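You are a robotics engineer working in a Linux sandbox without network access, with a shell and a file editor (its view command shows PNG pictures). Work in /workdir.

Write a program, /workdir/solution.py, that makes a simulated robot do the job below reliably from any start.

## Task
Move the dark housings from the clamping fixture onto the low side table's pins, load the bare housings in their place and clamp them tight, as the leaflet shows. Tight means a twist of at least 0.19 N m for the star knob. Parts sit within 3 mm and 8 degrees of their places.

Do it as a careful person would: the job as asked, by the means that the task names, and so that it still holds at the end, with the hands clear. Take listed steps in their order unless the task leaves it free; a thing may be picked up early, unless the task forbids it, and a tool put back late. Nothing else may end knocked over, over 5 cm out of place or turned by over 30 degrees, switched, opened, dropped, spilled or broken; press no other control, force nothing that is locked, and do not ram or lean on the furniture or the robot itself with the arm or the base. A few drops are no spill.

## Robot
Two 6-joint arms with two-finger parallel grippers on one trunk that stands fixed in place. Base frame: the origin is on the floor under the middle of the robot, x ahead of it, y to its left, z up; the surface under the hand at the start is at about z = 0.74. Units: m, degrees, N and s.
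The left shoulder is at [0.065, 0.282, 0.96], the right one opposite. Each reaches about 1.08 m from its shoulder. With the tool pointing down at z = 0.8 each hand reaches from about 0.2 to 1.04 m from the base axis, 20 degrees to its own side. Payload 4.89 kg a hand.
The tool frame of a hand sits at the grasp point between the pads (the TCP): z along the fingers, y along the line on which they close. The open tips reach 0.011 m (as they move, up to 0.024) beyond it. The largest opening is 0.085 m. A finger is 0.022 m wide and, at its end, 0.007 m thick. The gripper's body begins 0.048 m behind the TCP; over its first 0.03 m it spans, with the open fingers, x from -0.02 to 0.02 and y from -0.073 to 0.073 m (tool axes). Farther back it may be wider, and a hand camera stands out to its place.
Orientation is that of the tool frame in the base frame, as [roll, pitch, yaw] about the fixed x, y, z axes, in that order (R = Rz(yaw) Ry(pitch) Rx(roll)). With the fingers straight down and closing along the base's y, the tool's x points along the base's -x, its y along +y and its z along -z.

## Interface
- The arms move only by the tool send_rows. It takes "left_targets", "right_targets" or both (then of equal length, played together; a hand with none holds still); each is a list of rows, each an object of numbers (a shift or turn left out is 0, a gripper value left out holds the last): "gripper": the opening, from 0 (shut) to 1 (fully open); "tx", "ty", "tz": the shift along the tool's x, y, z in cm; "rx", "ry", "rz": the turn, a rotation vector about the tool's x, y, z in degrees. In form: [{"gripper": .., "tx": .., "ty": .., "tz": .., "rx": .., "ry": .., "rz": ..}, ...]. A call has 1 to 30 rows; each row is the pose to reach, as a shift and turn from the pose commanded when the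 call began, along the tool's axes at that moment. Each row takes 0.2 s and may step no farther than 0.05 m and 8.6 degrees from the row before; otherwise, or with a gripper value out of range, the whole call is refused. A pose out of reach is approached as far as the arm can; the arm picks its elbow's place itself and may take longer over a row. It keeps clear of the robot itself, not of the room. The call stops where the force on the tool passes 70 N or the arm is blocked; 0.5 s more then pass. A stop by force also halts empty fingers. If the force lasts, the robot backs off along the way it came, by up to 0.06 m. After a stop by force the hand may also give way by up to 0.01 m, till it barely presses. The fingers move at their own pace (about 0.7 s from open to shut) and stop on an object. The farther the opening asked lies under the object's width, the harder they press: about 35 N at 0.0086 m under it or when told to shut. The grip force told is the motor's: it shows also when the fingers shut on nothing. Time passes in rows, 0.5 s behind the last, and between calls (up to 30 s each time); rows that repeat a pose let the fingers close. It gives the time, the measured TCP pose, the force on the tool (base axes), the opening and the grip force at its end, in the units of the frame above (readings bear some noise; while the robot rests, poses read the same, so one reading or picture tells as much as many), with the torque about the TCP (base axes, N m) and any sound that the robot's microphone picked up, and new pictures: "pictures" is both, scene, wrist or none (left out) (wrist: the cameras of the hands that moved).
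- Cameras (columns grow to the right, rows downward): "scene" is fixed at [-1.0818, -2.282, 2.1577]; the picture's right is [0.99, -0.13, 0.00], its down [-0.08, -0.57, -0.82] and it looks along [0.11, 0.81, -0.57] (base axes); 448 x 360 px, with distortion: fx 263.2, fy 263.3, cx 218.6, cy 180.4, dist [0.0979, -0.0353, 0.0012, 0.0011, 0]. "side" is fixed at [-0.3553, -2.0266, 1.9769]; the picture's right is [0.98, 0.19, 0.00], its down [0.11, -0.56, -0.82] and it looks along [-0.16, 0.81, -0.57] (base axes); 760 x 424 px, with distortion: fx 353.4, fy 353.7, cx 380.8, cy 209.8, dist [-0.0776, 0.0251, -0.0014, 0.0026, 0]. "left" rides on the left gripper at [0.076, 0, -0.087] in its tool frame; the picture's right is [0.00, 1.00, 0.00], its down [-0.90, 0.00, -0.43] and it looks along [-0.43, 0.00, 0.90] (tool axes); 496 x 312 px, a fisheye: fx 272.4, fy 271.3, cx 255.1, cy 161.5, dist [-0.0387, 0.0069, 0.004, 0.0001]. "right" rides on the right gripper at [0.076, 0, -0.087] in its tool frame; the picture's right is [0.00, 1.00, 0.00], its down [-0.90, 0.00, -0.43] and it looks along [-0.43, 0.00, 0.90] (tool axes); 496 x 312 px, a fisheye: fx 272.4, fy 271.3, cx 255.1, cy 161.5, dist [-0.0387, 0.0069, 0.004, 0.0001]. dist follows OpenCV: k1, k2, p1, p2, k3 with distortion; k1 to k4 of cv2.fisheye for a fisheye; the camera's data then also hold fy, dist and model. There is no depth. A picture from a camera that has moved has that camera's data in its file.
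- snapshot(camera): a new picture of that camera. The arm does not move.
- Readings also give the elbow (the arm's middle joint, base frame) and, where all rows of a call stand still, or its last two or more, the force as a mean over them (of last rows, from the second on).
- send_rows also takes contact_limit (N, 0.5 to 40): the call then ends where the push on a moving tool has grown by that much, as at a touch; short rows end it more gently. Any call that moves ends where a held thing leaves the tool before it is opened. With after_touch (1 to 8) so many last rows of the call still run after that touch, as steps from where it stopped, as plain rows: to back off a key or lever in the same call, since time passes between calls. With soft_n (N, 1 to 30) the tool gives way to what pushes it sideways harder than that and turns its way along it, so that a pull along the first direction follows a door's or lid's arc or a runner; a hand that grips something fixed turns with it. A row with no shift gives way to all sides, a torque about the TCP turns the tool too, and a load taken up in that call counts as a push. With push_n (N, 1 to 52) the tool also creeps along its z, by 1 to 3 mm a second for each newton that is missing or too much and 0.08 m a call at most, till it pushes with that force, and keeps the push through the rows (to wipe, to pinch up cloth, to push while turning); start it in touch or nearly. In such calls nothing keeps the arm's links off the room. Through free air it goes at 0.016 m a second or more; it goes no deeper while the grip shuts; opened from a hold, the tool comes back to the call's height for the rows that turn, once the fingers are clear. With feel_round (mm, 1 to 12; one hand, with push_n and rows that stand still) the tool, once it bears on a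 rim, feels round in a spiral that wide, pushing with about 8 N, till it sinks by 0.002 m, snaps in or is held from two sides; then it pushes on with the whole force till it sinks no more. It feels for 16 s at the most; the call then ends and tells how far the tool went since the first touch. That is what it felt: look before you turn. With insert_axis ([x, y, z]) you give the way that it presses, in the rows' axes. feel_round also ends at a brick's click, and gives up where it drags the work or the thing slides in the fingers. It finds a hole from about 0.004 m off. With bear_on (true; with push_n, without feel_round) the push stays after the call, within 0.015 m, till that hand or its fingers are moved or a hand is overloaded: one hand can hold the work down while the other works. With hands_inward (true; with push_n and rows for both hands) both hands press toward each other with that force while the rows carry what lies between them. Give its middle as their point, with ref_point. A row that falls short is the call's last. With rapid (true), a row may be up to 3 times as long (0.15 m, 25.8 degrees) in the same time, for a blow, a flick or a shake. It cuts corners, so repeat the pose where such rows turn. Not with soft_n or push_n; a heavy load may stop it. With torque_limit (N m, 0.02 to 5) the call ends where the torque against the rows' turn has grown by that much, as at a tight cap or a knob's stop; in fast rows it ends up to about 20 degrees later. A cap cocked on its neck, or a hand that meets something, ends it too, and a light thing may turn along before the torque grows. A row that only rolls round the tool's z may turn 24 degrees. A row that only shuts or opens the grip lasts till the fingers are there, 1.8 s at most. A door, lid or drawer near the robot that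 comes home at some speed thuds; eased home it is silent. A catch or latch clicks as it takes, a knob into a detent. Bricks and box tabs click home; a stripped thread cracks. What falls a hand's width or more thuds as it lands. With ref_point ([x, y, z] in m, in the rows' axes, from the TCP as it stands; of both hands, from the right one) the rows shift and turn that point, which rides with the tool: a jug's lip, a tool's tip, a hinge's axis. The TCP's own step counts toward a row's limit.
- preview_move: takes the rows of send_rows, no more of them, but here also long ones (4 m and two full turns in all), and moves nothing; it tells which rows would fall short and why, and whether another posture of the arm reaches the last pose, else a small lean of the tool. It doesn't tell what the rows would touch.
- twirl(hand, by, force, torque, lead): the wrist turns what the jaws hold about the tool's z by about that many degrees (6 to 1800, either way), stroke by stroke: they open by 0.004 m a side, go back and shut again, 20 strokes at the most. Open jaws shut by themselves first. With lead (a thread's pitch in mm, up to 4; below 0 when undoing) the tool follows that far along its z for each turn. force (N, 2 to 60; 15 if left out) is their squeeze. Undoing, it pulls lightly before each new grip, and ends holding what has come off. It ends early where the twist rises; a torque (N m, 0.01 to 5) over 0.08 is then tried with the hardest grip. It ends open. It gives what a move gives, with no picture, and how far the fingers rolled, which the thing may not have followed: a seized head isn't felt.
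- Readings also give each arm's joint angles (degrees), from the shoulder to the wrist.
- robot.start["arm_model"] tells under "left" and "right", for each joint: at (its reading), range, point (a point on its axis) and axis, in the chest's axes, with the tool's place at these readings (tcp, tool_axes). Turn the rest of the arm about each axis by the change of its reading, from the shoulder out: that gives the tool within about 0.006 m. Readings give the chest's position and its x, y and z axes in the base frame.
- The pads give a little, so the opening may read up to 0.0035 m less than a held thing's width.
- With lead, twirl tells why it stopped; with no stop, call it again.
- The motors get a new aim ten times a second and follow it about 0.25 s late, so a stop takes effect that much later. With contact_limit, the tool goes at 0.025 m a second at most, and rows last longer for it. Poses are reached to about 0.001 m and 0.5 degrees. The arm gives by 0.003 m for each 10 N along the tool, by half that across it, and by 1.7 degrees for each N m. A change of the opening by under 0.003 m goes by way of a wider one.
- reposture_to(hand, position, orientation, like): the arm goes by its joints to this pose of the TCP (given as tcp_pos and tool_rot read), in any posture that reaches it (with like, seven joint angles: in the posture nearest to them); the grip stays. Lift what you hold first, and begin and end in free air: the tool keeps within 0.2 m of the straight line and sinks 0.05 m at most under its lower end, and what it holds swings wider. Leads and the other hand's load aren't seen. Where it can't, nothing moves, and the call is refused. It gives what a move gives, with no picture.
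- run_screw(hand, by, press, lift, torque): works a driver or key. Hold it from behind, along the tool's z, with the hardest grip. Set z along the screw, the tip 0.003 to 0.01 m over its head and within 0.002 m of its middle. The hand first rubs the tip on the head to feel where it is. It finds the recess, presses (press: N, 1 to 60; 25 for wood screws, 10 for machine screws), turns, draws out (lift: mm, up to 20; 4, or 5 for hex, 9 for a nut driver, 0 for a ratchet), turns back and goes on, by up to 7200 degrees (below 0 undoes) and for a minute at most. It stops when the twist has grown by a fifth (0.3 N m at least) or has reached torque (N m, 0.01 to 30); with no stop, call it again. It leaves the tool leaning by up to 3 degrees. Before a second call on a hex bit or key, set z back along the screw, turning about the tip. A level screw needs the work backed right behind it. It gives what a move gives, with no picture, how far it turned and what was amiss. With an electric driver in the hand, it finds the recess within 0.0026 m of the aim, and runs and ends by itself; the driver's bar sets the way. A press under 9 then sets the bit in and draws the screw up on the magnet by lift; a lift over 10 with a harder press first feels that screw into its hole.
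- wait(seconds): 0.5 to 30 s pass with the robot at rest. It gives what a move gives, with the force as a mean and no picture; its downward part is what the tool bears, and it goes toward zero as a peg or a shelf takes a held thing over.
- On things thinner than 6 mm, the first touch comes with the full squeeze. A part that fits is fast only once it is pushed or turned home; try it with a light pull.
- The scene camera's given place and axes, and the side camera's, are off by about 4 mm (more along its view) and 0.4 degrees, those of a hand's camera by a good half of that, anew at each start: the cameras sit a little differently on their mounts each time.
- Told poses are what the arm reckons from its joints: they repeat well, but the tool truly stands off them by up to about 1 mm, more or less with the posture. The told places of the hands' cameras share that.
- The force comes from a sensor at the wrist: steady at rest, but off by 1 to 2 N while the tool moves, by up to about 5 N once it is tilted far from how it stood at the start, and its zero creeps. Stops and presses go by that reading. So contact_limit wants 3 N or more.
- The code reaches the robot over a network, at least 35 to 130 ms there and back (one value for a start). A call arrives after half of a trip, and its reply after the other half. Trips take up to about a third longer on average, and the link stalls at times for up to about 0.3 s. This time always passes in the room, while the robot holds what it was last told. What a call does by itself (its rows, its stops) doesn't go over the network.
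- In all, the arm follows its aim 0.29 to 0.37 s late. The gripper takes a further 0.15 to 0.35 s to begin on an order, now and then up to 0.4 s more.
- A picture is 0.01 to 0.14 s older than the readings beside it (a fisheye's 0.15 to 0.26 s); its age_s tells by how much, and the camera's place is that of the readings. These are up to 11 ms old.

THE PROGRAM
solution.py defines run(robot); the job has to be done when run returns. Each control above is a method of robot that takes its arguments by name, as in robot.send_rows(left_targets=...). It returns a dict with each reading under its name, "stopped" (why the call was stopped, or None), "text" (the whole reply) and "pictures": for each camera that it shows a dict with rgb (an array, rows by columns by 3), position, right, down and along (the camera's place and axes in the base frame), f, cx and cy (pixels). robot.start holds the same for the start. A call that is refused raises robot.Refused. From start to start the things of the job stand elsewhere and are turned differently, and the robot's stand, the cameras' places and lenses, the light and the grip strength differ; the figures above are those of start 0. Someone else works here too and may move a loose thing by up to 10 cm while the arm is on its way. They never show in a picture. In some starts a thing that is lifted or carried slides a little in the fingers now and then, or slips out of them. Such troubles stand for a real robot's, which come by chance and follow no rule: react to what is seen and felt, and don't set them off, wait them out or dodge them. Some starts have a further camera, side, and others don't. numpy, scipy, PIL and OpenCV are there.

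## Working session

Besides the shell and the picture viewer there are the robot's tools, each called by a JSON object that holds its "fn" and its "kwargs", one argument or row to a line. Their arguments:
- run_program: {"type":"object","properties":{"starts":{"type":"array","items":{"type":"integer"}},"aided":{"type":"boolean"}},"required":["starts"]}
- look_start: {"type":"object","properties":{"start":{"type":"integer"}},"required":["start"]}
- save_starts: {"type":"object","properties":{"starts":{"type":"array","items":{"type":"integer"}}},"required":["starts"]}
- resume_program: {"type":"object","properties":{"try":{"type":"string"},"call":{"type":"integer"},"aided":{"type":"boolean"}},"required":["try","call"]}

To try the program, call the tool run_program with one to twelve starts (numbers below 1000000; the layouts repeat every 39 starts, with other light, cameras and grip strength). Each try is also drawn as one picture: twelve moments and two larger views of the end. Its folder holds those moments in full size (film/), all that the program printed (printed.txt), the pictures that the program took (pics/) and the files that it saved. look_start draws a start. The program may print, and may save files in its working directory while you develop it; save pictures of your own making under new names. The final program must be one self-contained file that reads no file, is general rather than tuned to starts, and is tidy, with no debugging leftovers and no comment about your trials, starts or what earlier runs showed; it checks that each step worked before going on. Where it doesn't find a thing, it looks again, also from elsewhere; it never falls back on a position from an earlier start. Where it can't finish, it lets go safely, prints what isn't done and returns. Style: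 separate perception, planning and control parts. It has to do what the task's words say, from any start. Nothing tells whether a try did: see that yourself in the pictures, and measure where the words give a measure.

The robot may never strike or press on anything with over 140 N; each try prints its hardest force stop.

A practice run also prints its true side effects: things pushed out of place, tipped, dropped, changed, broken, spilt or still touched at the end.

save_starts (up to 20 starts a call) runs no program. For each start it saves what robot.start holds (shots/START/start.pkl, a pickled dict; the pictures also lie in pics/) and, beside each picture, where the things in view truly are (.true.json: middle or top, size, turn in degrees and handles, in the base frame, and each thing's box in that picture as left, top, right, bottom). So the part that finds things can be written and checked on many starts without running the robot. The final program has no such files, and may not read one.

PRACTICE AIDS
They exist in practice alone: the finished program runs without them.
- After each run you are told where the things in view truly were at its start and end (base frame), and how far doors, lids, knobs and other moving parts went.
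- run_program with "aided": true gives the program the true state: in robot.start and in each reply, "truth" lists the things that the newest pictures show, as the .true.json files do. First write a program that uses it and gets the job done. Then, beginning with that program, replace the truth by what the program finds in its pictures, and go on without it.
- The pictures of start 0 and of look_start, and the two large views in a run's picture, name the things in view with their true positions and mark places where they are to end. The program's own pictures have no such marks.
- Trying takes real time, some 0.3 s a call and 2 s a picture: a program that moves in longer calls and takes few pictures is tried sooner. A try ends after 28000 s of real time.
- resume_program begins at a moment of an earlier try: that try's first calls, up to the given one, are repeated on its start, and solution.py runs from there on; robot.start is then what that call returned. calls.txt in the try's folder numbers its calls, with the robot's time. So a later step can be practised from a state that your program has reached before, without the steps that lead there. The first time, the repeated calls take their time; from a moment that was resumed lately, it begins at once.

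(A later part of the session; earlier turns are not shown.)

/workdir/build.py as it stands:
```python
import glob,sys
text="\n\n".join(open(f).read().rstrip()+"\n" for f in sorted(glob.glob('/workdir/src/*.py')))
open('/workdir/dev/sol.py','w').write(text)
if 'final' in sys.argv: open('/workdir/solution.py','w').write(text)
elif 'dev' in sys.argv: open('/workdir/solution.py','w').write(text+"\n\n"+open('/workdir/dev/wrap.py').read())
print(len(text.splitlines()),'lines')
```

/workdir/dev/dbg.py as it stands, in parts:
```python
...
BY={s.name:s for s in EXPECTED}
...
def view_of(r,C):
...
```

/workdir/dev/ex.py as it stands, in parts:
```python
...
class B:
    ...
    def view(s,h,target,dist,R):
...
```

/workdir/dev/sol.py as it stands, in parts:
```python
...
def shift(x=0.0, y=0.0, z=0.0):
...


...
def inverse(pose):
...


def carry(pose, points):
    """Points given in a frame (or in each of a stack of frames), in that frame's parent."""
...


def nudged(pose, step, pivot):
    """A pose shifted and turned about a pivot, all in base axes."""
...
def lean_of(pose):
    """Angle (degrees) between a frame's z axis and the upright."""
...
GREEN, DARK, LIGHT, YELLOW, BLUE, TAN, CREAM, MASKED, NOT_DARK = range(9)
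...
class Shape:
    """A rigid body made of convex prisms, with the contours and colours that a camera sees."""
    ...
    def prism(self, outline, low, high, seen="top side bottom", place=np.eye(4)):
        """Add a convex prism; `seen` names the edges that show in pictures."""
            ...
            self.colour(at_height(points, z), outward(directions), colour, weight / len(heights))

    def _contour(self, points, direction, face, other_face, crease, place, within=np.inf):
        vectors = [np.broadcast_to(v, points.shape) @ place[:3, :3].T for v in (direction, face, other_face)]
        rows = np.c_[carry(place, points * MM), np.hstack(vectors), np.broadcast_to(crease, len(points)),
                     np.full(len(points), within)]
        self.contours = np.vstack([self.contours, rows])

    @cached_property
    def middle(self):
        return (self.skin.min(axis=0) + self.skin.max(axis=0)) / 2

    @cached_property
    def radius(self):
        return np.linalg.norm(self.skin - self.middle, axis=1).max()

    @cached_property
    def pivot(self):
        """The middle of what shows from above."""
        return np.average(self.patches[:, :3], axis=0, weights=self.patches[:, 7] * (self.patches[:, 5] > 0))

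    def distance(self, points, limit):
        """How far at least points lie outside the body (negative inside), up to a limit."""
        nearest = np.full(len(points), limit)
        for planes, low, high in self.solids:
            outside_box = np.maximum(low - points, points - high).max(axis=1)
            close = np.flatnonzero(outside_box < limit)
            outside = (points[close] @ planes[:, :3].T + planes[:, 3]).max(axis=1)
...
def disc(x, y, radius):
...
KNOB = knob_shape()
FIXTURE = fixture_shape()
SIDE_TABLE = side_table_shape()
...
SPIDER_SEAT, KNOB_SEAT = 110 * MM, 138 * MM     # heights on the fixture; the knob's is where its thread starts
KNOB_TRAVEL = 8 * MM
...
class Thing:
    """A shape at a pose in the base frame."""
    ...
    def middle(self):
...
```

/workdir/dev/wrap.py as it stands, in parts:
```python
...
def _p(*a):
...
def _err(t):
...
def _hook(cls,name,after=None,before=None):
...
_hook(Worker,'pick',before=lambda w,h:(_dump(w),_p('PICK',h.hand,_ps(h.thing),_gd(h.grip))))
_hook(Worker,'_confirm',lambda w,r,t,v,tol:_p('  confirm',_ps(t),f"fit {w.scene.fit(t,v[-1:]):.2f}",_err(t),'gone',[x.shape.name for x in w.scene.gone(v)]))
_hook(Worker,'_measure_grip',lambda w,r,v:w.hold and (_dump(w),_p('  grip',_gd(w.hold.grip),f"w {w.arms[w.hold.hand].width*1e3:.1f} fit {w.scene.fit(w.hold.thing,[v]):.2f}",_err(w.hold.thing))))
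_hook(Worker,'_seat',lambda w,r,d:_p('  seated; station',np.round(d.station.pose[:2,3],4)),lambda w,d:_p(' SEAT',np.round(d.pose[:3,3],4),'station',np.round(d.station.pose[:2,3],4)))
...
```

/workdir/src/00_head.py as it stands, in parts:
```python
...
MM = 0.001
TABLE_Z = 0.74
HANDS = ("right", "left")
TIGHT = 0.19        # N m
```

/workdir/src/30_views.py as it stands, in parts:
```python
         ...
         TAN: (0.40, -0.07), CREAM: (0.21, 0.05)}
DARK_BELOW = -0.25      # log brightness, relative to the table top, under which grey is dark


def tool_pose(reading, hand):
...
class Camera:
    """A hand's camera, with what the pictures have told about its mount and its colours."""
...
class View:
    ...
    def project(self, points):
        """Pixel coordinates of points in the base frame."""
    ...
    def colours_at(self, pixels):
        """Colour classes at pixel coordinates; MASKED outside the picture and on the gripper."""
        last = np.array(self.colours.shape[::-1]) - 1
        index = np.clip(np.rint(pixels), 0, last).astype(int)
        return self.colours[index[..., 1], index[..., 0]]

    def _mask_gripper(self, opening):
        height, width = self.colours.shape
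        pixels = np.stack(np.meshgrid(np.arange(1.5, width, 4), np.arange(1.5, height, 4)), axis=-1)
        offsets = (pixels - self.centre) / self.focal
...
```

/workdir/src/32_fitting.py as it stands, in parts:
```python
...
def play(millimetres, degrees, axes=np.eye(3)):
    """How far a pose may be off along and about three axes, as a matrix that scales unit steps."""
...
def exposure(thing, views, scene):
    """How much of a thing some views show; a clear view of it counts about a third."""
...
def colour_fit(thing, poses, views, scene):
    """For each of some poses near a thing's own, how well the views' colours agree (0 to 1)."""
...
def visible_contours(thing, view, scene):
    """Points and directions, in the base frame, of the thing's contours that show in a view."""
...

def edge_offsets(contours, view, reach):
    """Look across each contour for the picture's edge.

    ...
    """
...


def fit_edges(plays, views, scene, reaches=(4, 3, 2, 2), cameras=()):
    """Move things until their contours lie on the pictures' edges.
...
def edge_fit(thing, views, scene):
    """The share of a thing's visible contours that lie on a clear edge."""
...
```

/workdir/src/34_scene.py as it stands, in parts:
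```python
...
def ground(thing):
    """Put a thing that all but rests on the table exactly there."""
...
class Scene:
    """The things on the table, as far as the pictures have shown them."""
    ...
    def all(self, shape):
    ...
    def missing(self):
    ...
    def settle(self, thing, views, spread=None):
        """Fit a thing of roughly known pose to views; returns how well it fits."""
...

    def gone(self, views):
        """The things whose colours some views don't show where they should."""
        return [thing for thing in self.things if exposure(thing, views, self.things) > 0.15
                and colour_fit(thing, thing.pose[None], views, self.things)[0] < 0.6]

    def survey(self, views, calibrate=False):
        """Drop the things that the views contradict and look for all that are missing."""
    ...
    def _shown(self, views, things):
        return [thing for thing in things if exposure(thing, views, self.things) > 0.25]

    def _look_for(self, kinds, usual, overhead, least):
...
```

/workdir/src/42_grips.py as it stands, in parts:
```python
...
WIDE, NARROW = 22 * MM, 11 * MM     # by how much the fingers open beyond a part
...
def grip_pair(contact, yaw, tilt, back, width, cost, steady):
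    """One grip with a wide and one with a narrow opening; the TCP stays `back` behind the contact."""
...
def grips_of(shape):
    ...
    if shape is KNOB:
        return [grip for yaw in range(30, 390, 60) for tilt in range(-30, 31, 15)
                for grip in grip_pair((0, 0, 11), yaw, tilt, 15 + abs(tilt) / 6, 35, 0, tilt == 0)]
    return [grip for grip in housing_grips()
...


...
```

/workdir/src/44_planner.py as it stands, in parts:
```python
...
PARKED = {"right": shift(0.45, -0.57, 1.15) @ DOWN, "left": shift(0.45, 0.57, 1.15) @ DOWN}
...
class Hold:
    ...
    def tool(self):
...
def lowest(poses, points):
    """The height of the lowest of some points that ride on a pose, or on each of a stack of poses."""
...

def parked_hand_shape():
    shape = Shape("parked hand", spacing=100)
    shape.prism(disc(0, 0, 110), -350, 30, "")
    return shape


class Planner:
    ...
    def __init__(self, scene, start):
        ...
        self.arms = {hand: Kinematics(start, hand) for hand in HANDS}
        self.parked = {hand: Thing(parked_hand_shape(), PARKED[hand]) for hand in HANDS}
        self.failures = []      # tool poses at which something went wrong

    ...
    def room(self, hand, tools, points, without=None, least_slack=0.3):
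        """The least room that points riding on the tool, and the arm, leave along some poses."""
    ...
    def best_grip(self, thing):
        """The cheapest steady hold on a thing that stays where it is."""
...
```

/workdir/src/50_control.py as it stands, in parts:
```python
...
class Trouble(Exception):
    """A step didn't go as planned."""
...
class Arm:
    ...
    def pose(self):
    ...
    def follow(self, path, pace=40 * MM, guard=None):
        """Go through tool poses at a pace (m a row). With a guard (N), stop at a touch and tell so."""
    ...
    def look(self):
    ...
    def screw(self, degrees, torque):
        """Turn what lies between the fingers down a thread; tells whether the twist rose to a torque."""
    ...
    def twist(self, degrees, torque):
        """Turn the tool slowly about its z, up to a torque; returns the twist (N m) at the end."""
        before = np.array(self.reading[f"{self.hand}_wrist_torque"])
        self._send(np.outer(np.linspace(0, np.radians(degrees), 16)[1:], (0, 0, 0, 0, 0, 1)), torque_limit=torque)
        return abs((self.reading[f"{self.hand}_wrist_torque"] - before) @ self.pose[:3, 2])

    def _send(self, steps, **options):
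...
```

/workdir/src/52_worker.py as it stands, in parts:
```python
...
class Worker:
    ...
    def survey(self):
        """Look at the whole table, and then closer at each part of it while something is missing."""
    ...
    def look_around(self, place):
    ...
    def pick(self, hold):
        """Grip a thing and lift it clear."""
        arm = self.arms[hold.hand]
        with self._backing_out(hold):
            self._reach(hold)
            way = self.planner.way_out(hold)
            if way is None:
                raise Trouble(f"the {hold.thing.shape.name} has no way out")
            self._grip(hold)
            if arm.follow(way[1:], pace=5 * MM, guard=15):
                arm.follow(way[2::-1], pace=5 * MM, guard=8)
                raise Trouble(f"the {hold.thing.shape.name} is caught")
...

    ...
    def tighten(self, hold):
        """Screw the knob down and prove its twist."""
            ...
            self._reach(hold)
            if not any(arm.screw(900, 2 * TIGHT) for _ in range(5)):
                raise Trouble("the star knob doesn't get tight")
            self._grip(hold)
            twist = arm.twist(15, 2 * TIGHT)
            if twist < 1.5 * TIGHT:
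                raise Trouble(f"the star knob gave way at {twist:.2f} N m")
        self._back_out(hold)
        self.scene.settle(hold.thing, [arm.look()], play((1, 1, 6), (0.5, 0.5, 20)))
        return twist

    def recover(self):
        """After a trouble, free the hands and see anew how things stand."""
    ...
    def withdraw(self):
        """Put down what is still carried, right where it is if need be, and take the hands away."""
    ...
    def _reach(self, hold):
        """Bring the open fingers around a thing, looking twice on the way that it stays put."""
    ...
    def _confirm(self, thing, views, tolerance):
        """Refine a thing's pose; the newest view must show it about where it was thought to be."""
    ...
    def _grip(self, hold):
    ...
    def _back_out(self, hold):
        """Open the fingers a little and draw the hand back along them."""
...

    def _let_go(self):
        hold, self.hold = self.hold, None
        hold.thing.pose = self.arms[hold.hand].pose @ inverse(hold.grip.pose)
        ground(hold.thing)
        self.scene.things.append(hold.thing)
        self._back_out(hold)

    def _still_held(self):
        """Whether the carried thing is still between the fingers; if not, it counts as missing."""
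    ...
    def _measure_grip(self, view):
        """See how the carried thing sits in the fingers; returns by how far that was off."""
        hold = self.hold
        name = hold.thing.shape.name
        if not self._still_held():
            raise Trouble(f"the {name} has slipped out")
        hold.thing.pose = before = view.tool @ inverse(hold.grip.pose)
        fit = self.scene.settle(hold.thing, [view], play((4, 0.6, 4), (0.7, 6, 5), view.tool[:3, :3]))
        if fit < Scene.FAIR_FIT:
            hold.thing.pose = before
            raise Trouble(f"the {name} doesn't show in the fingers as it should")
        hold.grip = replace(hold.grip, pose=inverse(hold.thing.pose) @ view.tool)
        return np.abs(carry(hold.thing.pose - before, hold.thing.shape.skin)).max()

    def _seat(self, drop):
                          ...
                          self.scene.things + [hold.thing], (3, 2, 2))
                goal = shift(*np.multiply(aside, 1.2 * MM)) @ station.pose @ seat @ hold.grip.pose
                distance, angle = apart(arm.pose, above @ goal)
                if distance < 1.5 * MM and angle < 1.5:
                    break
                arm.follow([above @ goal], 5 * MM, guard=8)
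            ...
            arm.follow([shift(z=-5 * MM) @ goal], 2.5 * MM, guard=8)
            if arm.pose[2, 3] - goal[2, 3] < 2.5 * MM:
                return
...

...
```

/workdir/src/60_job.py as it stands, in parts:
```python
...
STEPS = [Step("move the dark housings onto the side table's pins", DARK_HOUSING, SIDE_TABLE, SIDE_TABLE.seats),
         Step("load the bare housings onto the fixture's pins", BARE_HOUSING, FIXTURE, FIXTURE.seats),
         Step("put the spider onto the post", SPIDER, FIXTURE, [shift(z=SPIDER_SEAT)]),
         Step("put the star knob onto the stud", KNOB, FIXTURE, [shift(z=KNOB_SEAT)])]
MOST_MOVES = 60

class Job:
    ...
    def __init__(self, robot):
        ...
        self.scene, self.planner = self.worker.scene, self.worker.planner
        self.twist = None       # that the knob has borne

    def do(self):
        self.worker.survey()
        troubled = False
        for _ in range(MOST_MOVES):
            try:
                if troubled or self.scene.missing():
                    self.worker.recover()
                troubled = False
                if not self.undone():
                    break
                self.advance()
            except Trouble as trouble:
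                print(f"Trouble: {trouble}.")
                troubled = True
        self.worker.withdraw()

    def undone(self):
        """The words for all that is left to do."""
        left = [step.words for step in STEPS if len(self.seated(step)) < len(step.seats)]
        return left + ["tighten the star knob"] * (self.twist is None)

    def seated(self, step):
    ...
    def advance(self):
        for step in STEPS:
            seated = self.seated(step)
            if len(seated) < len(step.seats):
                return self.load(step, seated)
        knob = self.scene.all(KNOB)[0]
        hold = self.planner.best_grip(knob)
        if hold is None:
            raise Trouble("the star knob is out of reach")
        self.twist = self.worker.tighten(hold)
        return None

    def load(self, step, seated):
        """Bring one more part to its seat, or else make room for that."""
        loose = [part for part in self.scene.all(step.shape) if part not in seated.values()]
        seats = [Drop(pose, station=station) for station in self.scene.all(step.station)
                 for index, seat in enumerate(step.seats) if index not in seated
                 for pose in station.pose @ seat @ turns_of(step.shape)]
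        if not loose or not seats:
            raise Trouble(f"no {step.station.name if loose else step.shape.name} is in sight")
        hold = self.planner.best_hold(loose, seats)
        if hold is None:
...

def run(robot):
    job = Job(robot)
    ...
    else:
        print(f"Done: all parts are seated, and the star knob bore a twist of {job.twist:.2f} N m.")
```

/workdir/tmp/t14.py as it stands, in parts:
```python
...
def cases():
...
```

```bash
cd /workdir && python3 - <<'E'
import re
def sub(f,a,b,n=1):
    p='/workdir/src/'+f; s=open(p).read(); assert s.count(a)>=1,(f,a); assert n==0 or s.count(a)==n,(f,a,s.count(a)); open(p,'w').write(s.replace(a,b))
# views: nearness
sub('30_views.py','''    def _mask_gripper(self, opening):''','''    @cached_property
    def nearness(self):
        """For each of some directions, how near each pixel lies to an edge that faces that way (0 to 1)."""
        channel = np.argmax(np.hypot(*self.slopes), axis=-1)[..., None]
        du, dv = (np.take_along_axis(slope, channel, axis=-1)[..., 0] for slope in self.slopes)
        edges = cv2.Canny(np.int16(du * 16), np.int16(dv * 16), 32, 64, L2gradient=True) > 0
        alike = np.abs(np.cos(np.arctan2(dv, du) - FACINGS[:, None, None])) > 0.92
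        distances = [cv2.distanceTransform(np.uint8(~(edges & way & (self.colours != MASKED))), cv2.DIST_L2, 3)
                     for way in alike]
        return np.exp(-np.square(np.minimum(distances, 20.0) / 2.7))

    def _mask_gripper(self, opening):''')
sub('30_views.py','''        last = np.array(self.colours.shape[::-1]) - 1
        index = np.clip(np.rint(pixels), 0, last).astype(int)
        return self.colours[index[..., 1], index[..., 0]]
''','''        return self.colours[self.cells(pixels)]

    def cells(self, pixels):
        """The rows and the columns nearest to pixel coordinates."""
        index = np.clip(np.rint(pixels), 0, np.array(self.colours.shape[::-1]) - 1).astype(int)
        return index[..., 1], index[..., 0]
''')
sub('30_views.py','''under which grey is dark
''','''under which grey is dark
FACINGS = np.radians(np.arange(0, 180, 22.5))
''')
sub('32_fitting.py','''def edge_offsets(contours, view, reach):''','''def search_edges(thing, view, spread, seed, tries=2000, kept=30):
    """A pose, among many around a thing's own, at which its contours run nearest to like edges."""
    random = np.random.default_rng(seed)
    contours = visible_contours(thing, view, [])
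    du, dv = (view.project(contours[:, :3] + MM * contours[:, 3:]) - view.project(contours[:, :3])).T
    facing = np.argmax(np.abs(np.sin(np.arctan2(dv, du) - FACINGS[:, None])), axis=0)
    points = carry(inverse(thing.pose), contours[:, :3])
    best = np.zeros((1, 6))
    for scatter in (1.0, 0.3, 0.12):
        steps = np.vstack([best, random.choice(best, tries) + random.normal(0.0, scatter, (tries, 6))])
        rows, columns = view.cells(view.project(carry(nudged(thing.pose, steps @ spread.T, view.tool[:3, 3]), points)))
        best = steps[np.argsort(view.nearness[facing, rows, columns].sum(axis=1))[-kept:]]
    return nudged(thing.pose, spread @ best[-1], view.tool[:3, 3])


def edge_offsets(contours, view, reach):''')
s=open('src/32_fitting.py').read()
s+='''

def find_in_hand(thing, view):
    """Fit a thing that may have slid between the fingers to the edges of a view; returns how well it fits."""
    axes = view.tool[:3, :3]
    slid = [search_edges(thing, view, play((4, 0.5, 6), (0.5, 7, 4), axes), seed) for seed in range(3)]
    rivals = [Thing(thing.shape, pose) for pose in [thing.pose] + slid]
    for rival in rivals:
        fit_edges({rival: play((3, 0.6, 4), (0.7, 4, 4), axes)}, [view], [])
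    fits = [edge_fit(rival, [view], []) - 0.02 * (rival is not rivals[0]) for rival in rivals]
    thing.pose = rivals[np.argmax(fits)].pose
    return max(fits)
'''
open('src/32_fitting.py','w').write(s)
# scene
sub('34_scene.py','''    def gone(self, views):
        """The things whose colours some views don't show where they should."""
        return [thing for thing in self.things if exposure(thing, views, self.things) > 0.15
                and colour_fit(thing, thing.pose[None], views, self.things)[0] < 0.6]

''','')
sub('34_scene.py','''        return [thing for thing in things if exposure(thing, views, self.things) > 0.25]
''','''        """Those of some things that the views show well from close by."""
        def close(thing):
            return [view for view in views if np.linalg.norm(view.pose[:3, 3] - thing.middle) < 0.56]

        return [thing for thing in things if exposure(thing, close(thing), self.things) > 0.25]
''')
# grips
sub('42_grips.py','''        return [grip for yaw in range(30, 390, 60) for tilt in range(-30, 31, 15)
                for grip in grip_pair((0, 0, 11), yaw, tilt, 15 + abs(tilt) / 6, 35, 0, tilt == 0)]''','''        return [grip for yaw, tilt, higher in itertools.product(range(30, 390, 60), range(-30, 31, 15), (0, 4))
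                for grip in grip_pair((0, 0, 11), yaw, tilt, 15 + higher + abs(tilt) / 6, 35, higher / 4, tilt == 0)]''')
# parked arm
sub('44_planner.py','''def parked_hand_shape():
    shape = Shape("parked hand", spacing=100)
    shape.prism(disc(0, 0, 110), -350, 30, "")
    return shape
''','''def parked_arm(hand, kinematics):
    """The room that a parked hand and the root of its arm take up."""
    shape = Shape("parked arm", spacing=100)
    shape.prism(disc(0, 0, 110), -350, 30, "", PARKED[hand])
    shape.prism(disc(*kinematics.points[0, :2] / MM, 215), 800, 1450, "")
    return Thing(shape, np.eye(4))
''')
sub('44_planner.py','''{hand: Thing(parked_hand_shape(), PARKED[hand]) for hand in HANDS}''','''{hand: parked_arm(hand, self.arms[hand]) for hand in HANDS}''')
# control
sub('50_control.py','''        """Turn the tool slowly about its z, up to a torque; returns the twist (N m) at the end."""
        before = np.array(self.reading[f"{self.hand}_wrist_torque"])
        self._send(np.outer(np.linspace(0, np.radians(degrees), 16)[1:], (0, 0, 0, 0, 0, 1)), torque_limit=torque)
        return abs((self.reading[f"{self.hand}_wrist_torque"] - before) @ self.pose[:3, 2])
''','''        """Turn the tool slowly about its z; tells whether the twist rose to a torque on the way."""
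        steps = np.outer(np.linspace(0, np.radians(degrees), 16)[1:], (0, 0, 0, 0, 0, 1))
        return "torque grew" in (self._send(steps, torque_limit=torque) or "")
''')
sub('00_head.py','''TIGHT = 0.19        # N m''','''TWIST = 0.38        # N m; twice what counts as tight''')
sub('52_worker.py','''            if not any(arm.screw(900, 2 * TIGHT) for _ in range(5)):
                raise Trouble("the star knob doesn't get tight")
            self._grip(hold)
            twist = arm.twist(15, 2 * TIGHT)
            if twist < 1.5 * TIGHT:
                raise Trouble(f"the star knob gave way at {twist:.2f} N m")
        self._back_out(hold)
        self.scene.settle(hold.thing, [arm.look()], play((1, 1, 6), (0.5, 0.5, 20)))
        return twist
''','''            if not any(arm.screw(900, TWIST) for _ in range(3)):
                raise Trouble("the star knob doesn't get tight")
            self._grip(hold)
            if not arm.twist(15, TWIST):
                raise Trouble("the star knob still gives way")
        hold.thing.pose = arm.pose @ inverse(hold.grip.pose)
        self._back_out(hold)
        self._confirm(hold.thing, [arm.look()], 8 * MM)
''')
sub('52_worker.py','''        hold.thing.pose = self.arms[hold.hand].pose @ inverse(hold.grip.pose)
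        ground(hold.thing)
        self.scene.things.append(hold.thing)
        self._back_out(hold)
''','''        arm = self.arms[hold.hand]
        hold.thing.pose = arm.pose @ inverse(hold.grip.pose)
        ground(hold.thing)
        self.scene.things.append(hold.thing)
        press = np.clip(lowest(arm.pose, hold.grip.points()) - TABLE_Z - 2 * MM, 0.0, 2.5 * MM)
        with suppress(Trouble):
            arm.follow([shift(z=-press) @ arm.pose])
        self._back_out(hold)
''')
sub('52_worker.py','''    def _let_go(self):
''','''    def _let_go(self):
        """Press the carried thing down lightly, so that it doesn't follow the pads, and open the fingers."""
''')
sub('52_worker.py','''        """See how the carried thing sits in the fingers; returns by how far that was off."""
        hold = self.hold
        name = hold.thing.shape.name
        if not self._still_held():
            raise Trouble(f"the {name} has slipped out")
        hold.thing.pose = before = view.tool @ inverse(hold.grip.pose)
        fit = self.scene.settle(hold.thing, [view], play((4, 0.6, 4), (0.7, 6, 5), view.tool[:3, :3]))
        if fit < Scene.FAIR_FIT:
            hold.thing.pose = before
            raise Trouble(f"the {name} doesn't show in the fingers as it should")
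        hold.grip = replace(hold.grip, pose=inverse(hold.thing.pose) @ view.tool)
        return np.abs(carry(hold.thing.pose - before, hold.thing.shape.skin)).max()
''','''        """See how the carried thing sits in the fingers; a grip that can't be made out isn't steady."""
        hold = self.hold
        if not self._still_held():
            raise Trouble(f"the {hold.thing.shape.name} has slipped out")
        hold.thing.pose = view.tool @ inverse(hold.grip.pose)
        if find_in_hand(hold.thing, view) > 0.3:
            hold.grip = replace(hold.grip, pose=inverse(hold.thing.pose) @ view.tool)
        else:
            hold.grip = replace(hold.grip, steady=False)
''')
sub('52_worker.py','''                goal = shift(*np.multiply(aside, 1.2 * MM)) @ station.pose @ seat @ hold.grip.pose
''','''                goal = shift(*np.multiply(aside, 1.2 * MM)) @ station.pose @ seat @ hold.grip.pose
                if not hold.grip.steady or self.planner.room(hold.hand, goal[None], hold.grip.points(NARROW)) < 0:
                    raise Trouble(f"the {hold.thing.shape.name} has slid too far in the fingers")
''')
sub('52_worker.py','goal[2, 3] < 2.5 * MM','goal[2, 3] < 3.5 * MM')
# job
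sub('60_job.py','''MOST_MOVES = 60''','''PATIENCE = 14       # moves in a row that bring the job no further''')
sub('60_job.py','''        self.twist = None       # that the knob has borne

    def do(self):
        self.worker.survey()
        troubled = False
        for _ in range(MOST_MOVES):
            try:
                if troubled or self.scene.missing():
                    self.worker.recover()
                troubled = False
                if not self.undone():
                    break
                self.advance()
            except Trouble as trouble:
                print(f"Trouble: {trouble}.")
                troubled = True
        self.worker.withdraw()

    def undone(self):
        """The words for all that is left to do."""
        left = [step.words for step in STEPS if len(self.seated(step)) < len(step.seats)]
        return left + ["tighten the star knob"] * (self.twist is None)
''','''        self.tight = False

    def do(self):
        self.worker.survey()
        troubled, most_seated, idle = False, 0, 0
        while self.undone() and idle < PATIENCE:
            try:
                if troubled or self.scene.missing():
                    self.worker.recover()
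                troubled = False
                self.advance()
            except Trouble as trouble:
                print(f"Trouble: {trouble}.")
                troubled = True
            seated = sum(len(self.seated(step)) for step in STEPS)
            most_seated, idle = (seated, 0) if seated > most_seated else (most_seated, idle + 1)
        self.worker.withdraw()

    def undone(self):
        """The words for all that is left to do."""
        left = [step.words for step in STEPS if len(self.seated(step)) < len(step.seats)]
        return left + ["tighten the star knob"] * (not self.tight)
''')
sub('60_job.py','''        for step in STEPS:
            seated = self.seated(step)
            if len(seated) < len(step.seats):
                return self.load(step, seated)
        knob = self.scene.all(KNOB)[0]
        hold = self.planner.best_grip(knob)
        if hold is None:
            raise Trouble("the star knob is out of reach")
        self.twist = self.worker.tighten(hold)
        return None
''','''        for step in STEPS:
            seated = self.seated(step)
            if len(seated) < len(step.seats):
                self.load(step, seated)
                return
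        self.clamp()

    def clamp(self):
        """Tighten the knob, see that it bears on the spider, and look the finished work over."""
        knob, fixture = self.scene.all(KNOB)[0], self.scene.all(FIXTURE)[0]
        hold = self.planner.best_grip(knob)
        if hold is None:
            raise Trouble("the star knob is out of reach")
        self.worker.tighten(hold)
        if knob.pose[2, 3] - fixture.pose[2, 3] > KNOB_SEAT - KNOB_TRAVEL / 2:
            raise Trouble("the star knob binds before it bears on the spider")
        self.tight = True
        for station in self.scene.all(SIDE_TABLE) + [fixture]:
            self.worker.look_around(station.middle[:2])
''')
sub('60_job.py','''the star knob bore a twist of {job.twist:.2f} N m.''','''the star knob has borne a twist of {TWIST} N m.''')
w=open('dev/wrap.py').read()
w=w.replace(""",'gone',[x.shape.name for x in w.scene.gone(v)]""","")
w=w.replace("""fit {w.scene.fit(w.hold.thing,[v]):.2f}",_err(w.hold.thing)""","""edge {edge_fit(w.hold.thing,[v],[]):.2f}",_err(w.hold.thing)""")
w=w.replace("""def run(robot):""","""def _breakaway(w):
    h=w.planner.best_grip(w.scene.all(KNOB)[0]); a=w.arms[h.hand]; w._reach(h); w._grip(h); z=a.reading[h.hand+'_wrist_torque'][2]
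    for k in range(12):
        a._send(np.array([[0,0,0,0,0,-np.radians(.4)]]*2)); _p('BREAK',round(a.reading[h.hand+'_wrist_torque'][2]-z,2),a.reading[h.hand+'_tool_rot'][2],_err(h.thing))
    w._back_out(h)
if _os.getcwd().endswith('start1053'): _hook(Worker,'withdraw',None,_breakaway)
def run(robot):""")
open('dev/wrap.py','w').write(w)
E
python3 build.py dev && cat > tmp/t17.py <<'E'
import sys; sys.path+=['/workdir/dev','/workdir/tmp']
from t14 import *
for slip in (0,1,2):
    rng=np.random.default_rng(1); R={}; t=time.time(); bad=[]
    for run,n,r,m,name,g,x in cases():
        C={h:Camera() for h in HANDS}
        for h in HANDS: C[h].mount=m[h]
        v=view_of(r,C); ax=v.tool[:3,:3]; th=Thing(BY[name],v.tool@inverse(g))
        th.pose=nudged(th.pose,play((2,0,3),(0,3,2),ax)@rng.normal(size=6)*slip,v.tool[:3,3])
        f=find_in_hand(th,v)
        e=(th.middle-x['centre'])*1e3; Rm=th.pose[:3,:3]; md=360/th.shape.symmetry
        dy=(np.degrees(np.arctan2(Rm[1,0],Rm[0,0]))-x['yaw']-(30 if th.shape is KNOB else 0)+md/2)%md-md/2
        row=(np.hypot(*e[:2]),abs(e[2]),abs(dy),abs(lean_of(th.pose)-x['tilt']),f); R.setdefault(name,[]).append(row)
        if row[0]>3 or row[1]>2.2 or row[2]>3 or row[3]>2.2: bad.append((run[9:],n,name[:4],np.round(row,1).tolist()))
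    print('slip',slip,f'{(time.time()-t)/len(cases()):.2f}s',len(bad),'bad',bad[:4])
E
python3 tmp/t17.py; python3 tmp/t9.py 22 4 1015 2>&1 | cut -c1-170
```

```text
1772 lines
slip 0 0.34s 0 bad []
slip 1 0.34s 0 bad []
slip 2 0.36s 1 bad [('4', 256, 'bare', [0.7, 3.5, 0.4, 1.8, 0.5])]
22 13 moves 11s
    dark housing  (0.4186 -0.3078 0.7664) yaw   89.1 lean 91.2 left yaw-120 tilt75 z44 sp22 lean16->75 cost 19.8 RELAY  (0.3800  0.1800 0.7820) yaw  150.0 lean  0.0 aside
    dark housing  (0.7376 -0.3682 0.7665) yaw   92.8 lean 91.3 right yaw-60 tilt90 z42 sp22 lean1->1 cost 23.9 RELAY  (0.4400 -0.0300 0.7665) yaw  122.8 lean 91.3 aside 0
    dark housing  (0.4400 -0.0300 0.7665) yaw  122.8 lean 91.3 right yaw-60 tilt45 z48 sp22 lean46->45 cost 14.0 RELAY  (0.4400 -0.0300 0.7820) yaw    0.0 lean  0.0 aside
4 12 moves 9s
    bare housing  (0.9951  0.0195 0.7820) yaw  -56.1 lean  0.0 left yaw-165 tilt30 z53 sp22 lean30->30 cost 11.0 RELAY  (0.7100  0.0000 0.7820) yaw -150.0 lean  0.0 aside
    spider        (0.8095  0.2102 0.7500) yaw   59.7 lean  0.0 left yaw-0 tilt0 z24 sp22 lean0->0 cost 7.6 RELAY  (0.6800  0.0600 0.7500) yaw   60.0 lean  0.0 aside 0  0.
1015 10 moves 7s
```

```bash
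cd /workdir && python3 - <<'E'
p='/workdir/src/60_job.py'; s=open(p).read()
s=s.replace('''                self.load(step, seated)
                return
''','''                self.tight = False
                self.load(step, seated)
                return
''')
open(p,'w').write(s)
E
python3 build.py dev
cat > tmp/sum.sh <<'E'
#!/bin/bash
# sum.sh RUNNO : troubles of each start
for d in runs/$1_*; do echo "== $(basename $d) $(tail -1 $d/dev.txt | cut -c1-30) relays $(grep -c RELAY $d/dev.txt) $(tail -2 $d/printed.txt | head -1 | cut -c1-60)"; grep '!!\|Traceback' $d/dev.txt | sed 's/ housing//g; s/; the commanded.*//' | cut -c1-140 | head -${2:-8}; done
E
chmod +x tmp/sum.sh
```

```text
1773 lines
```

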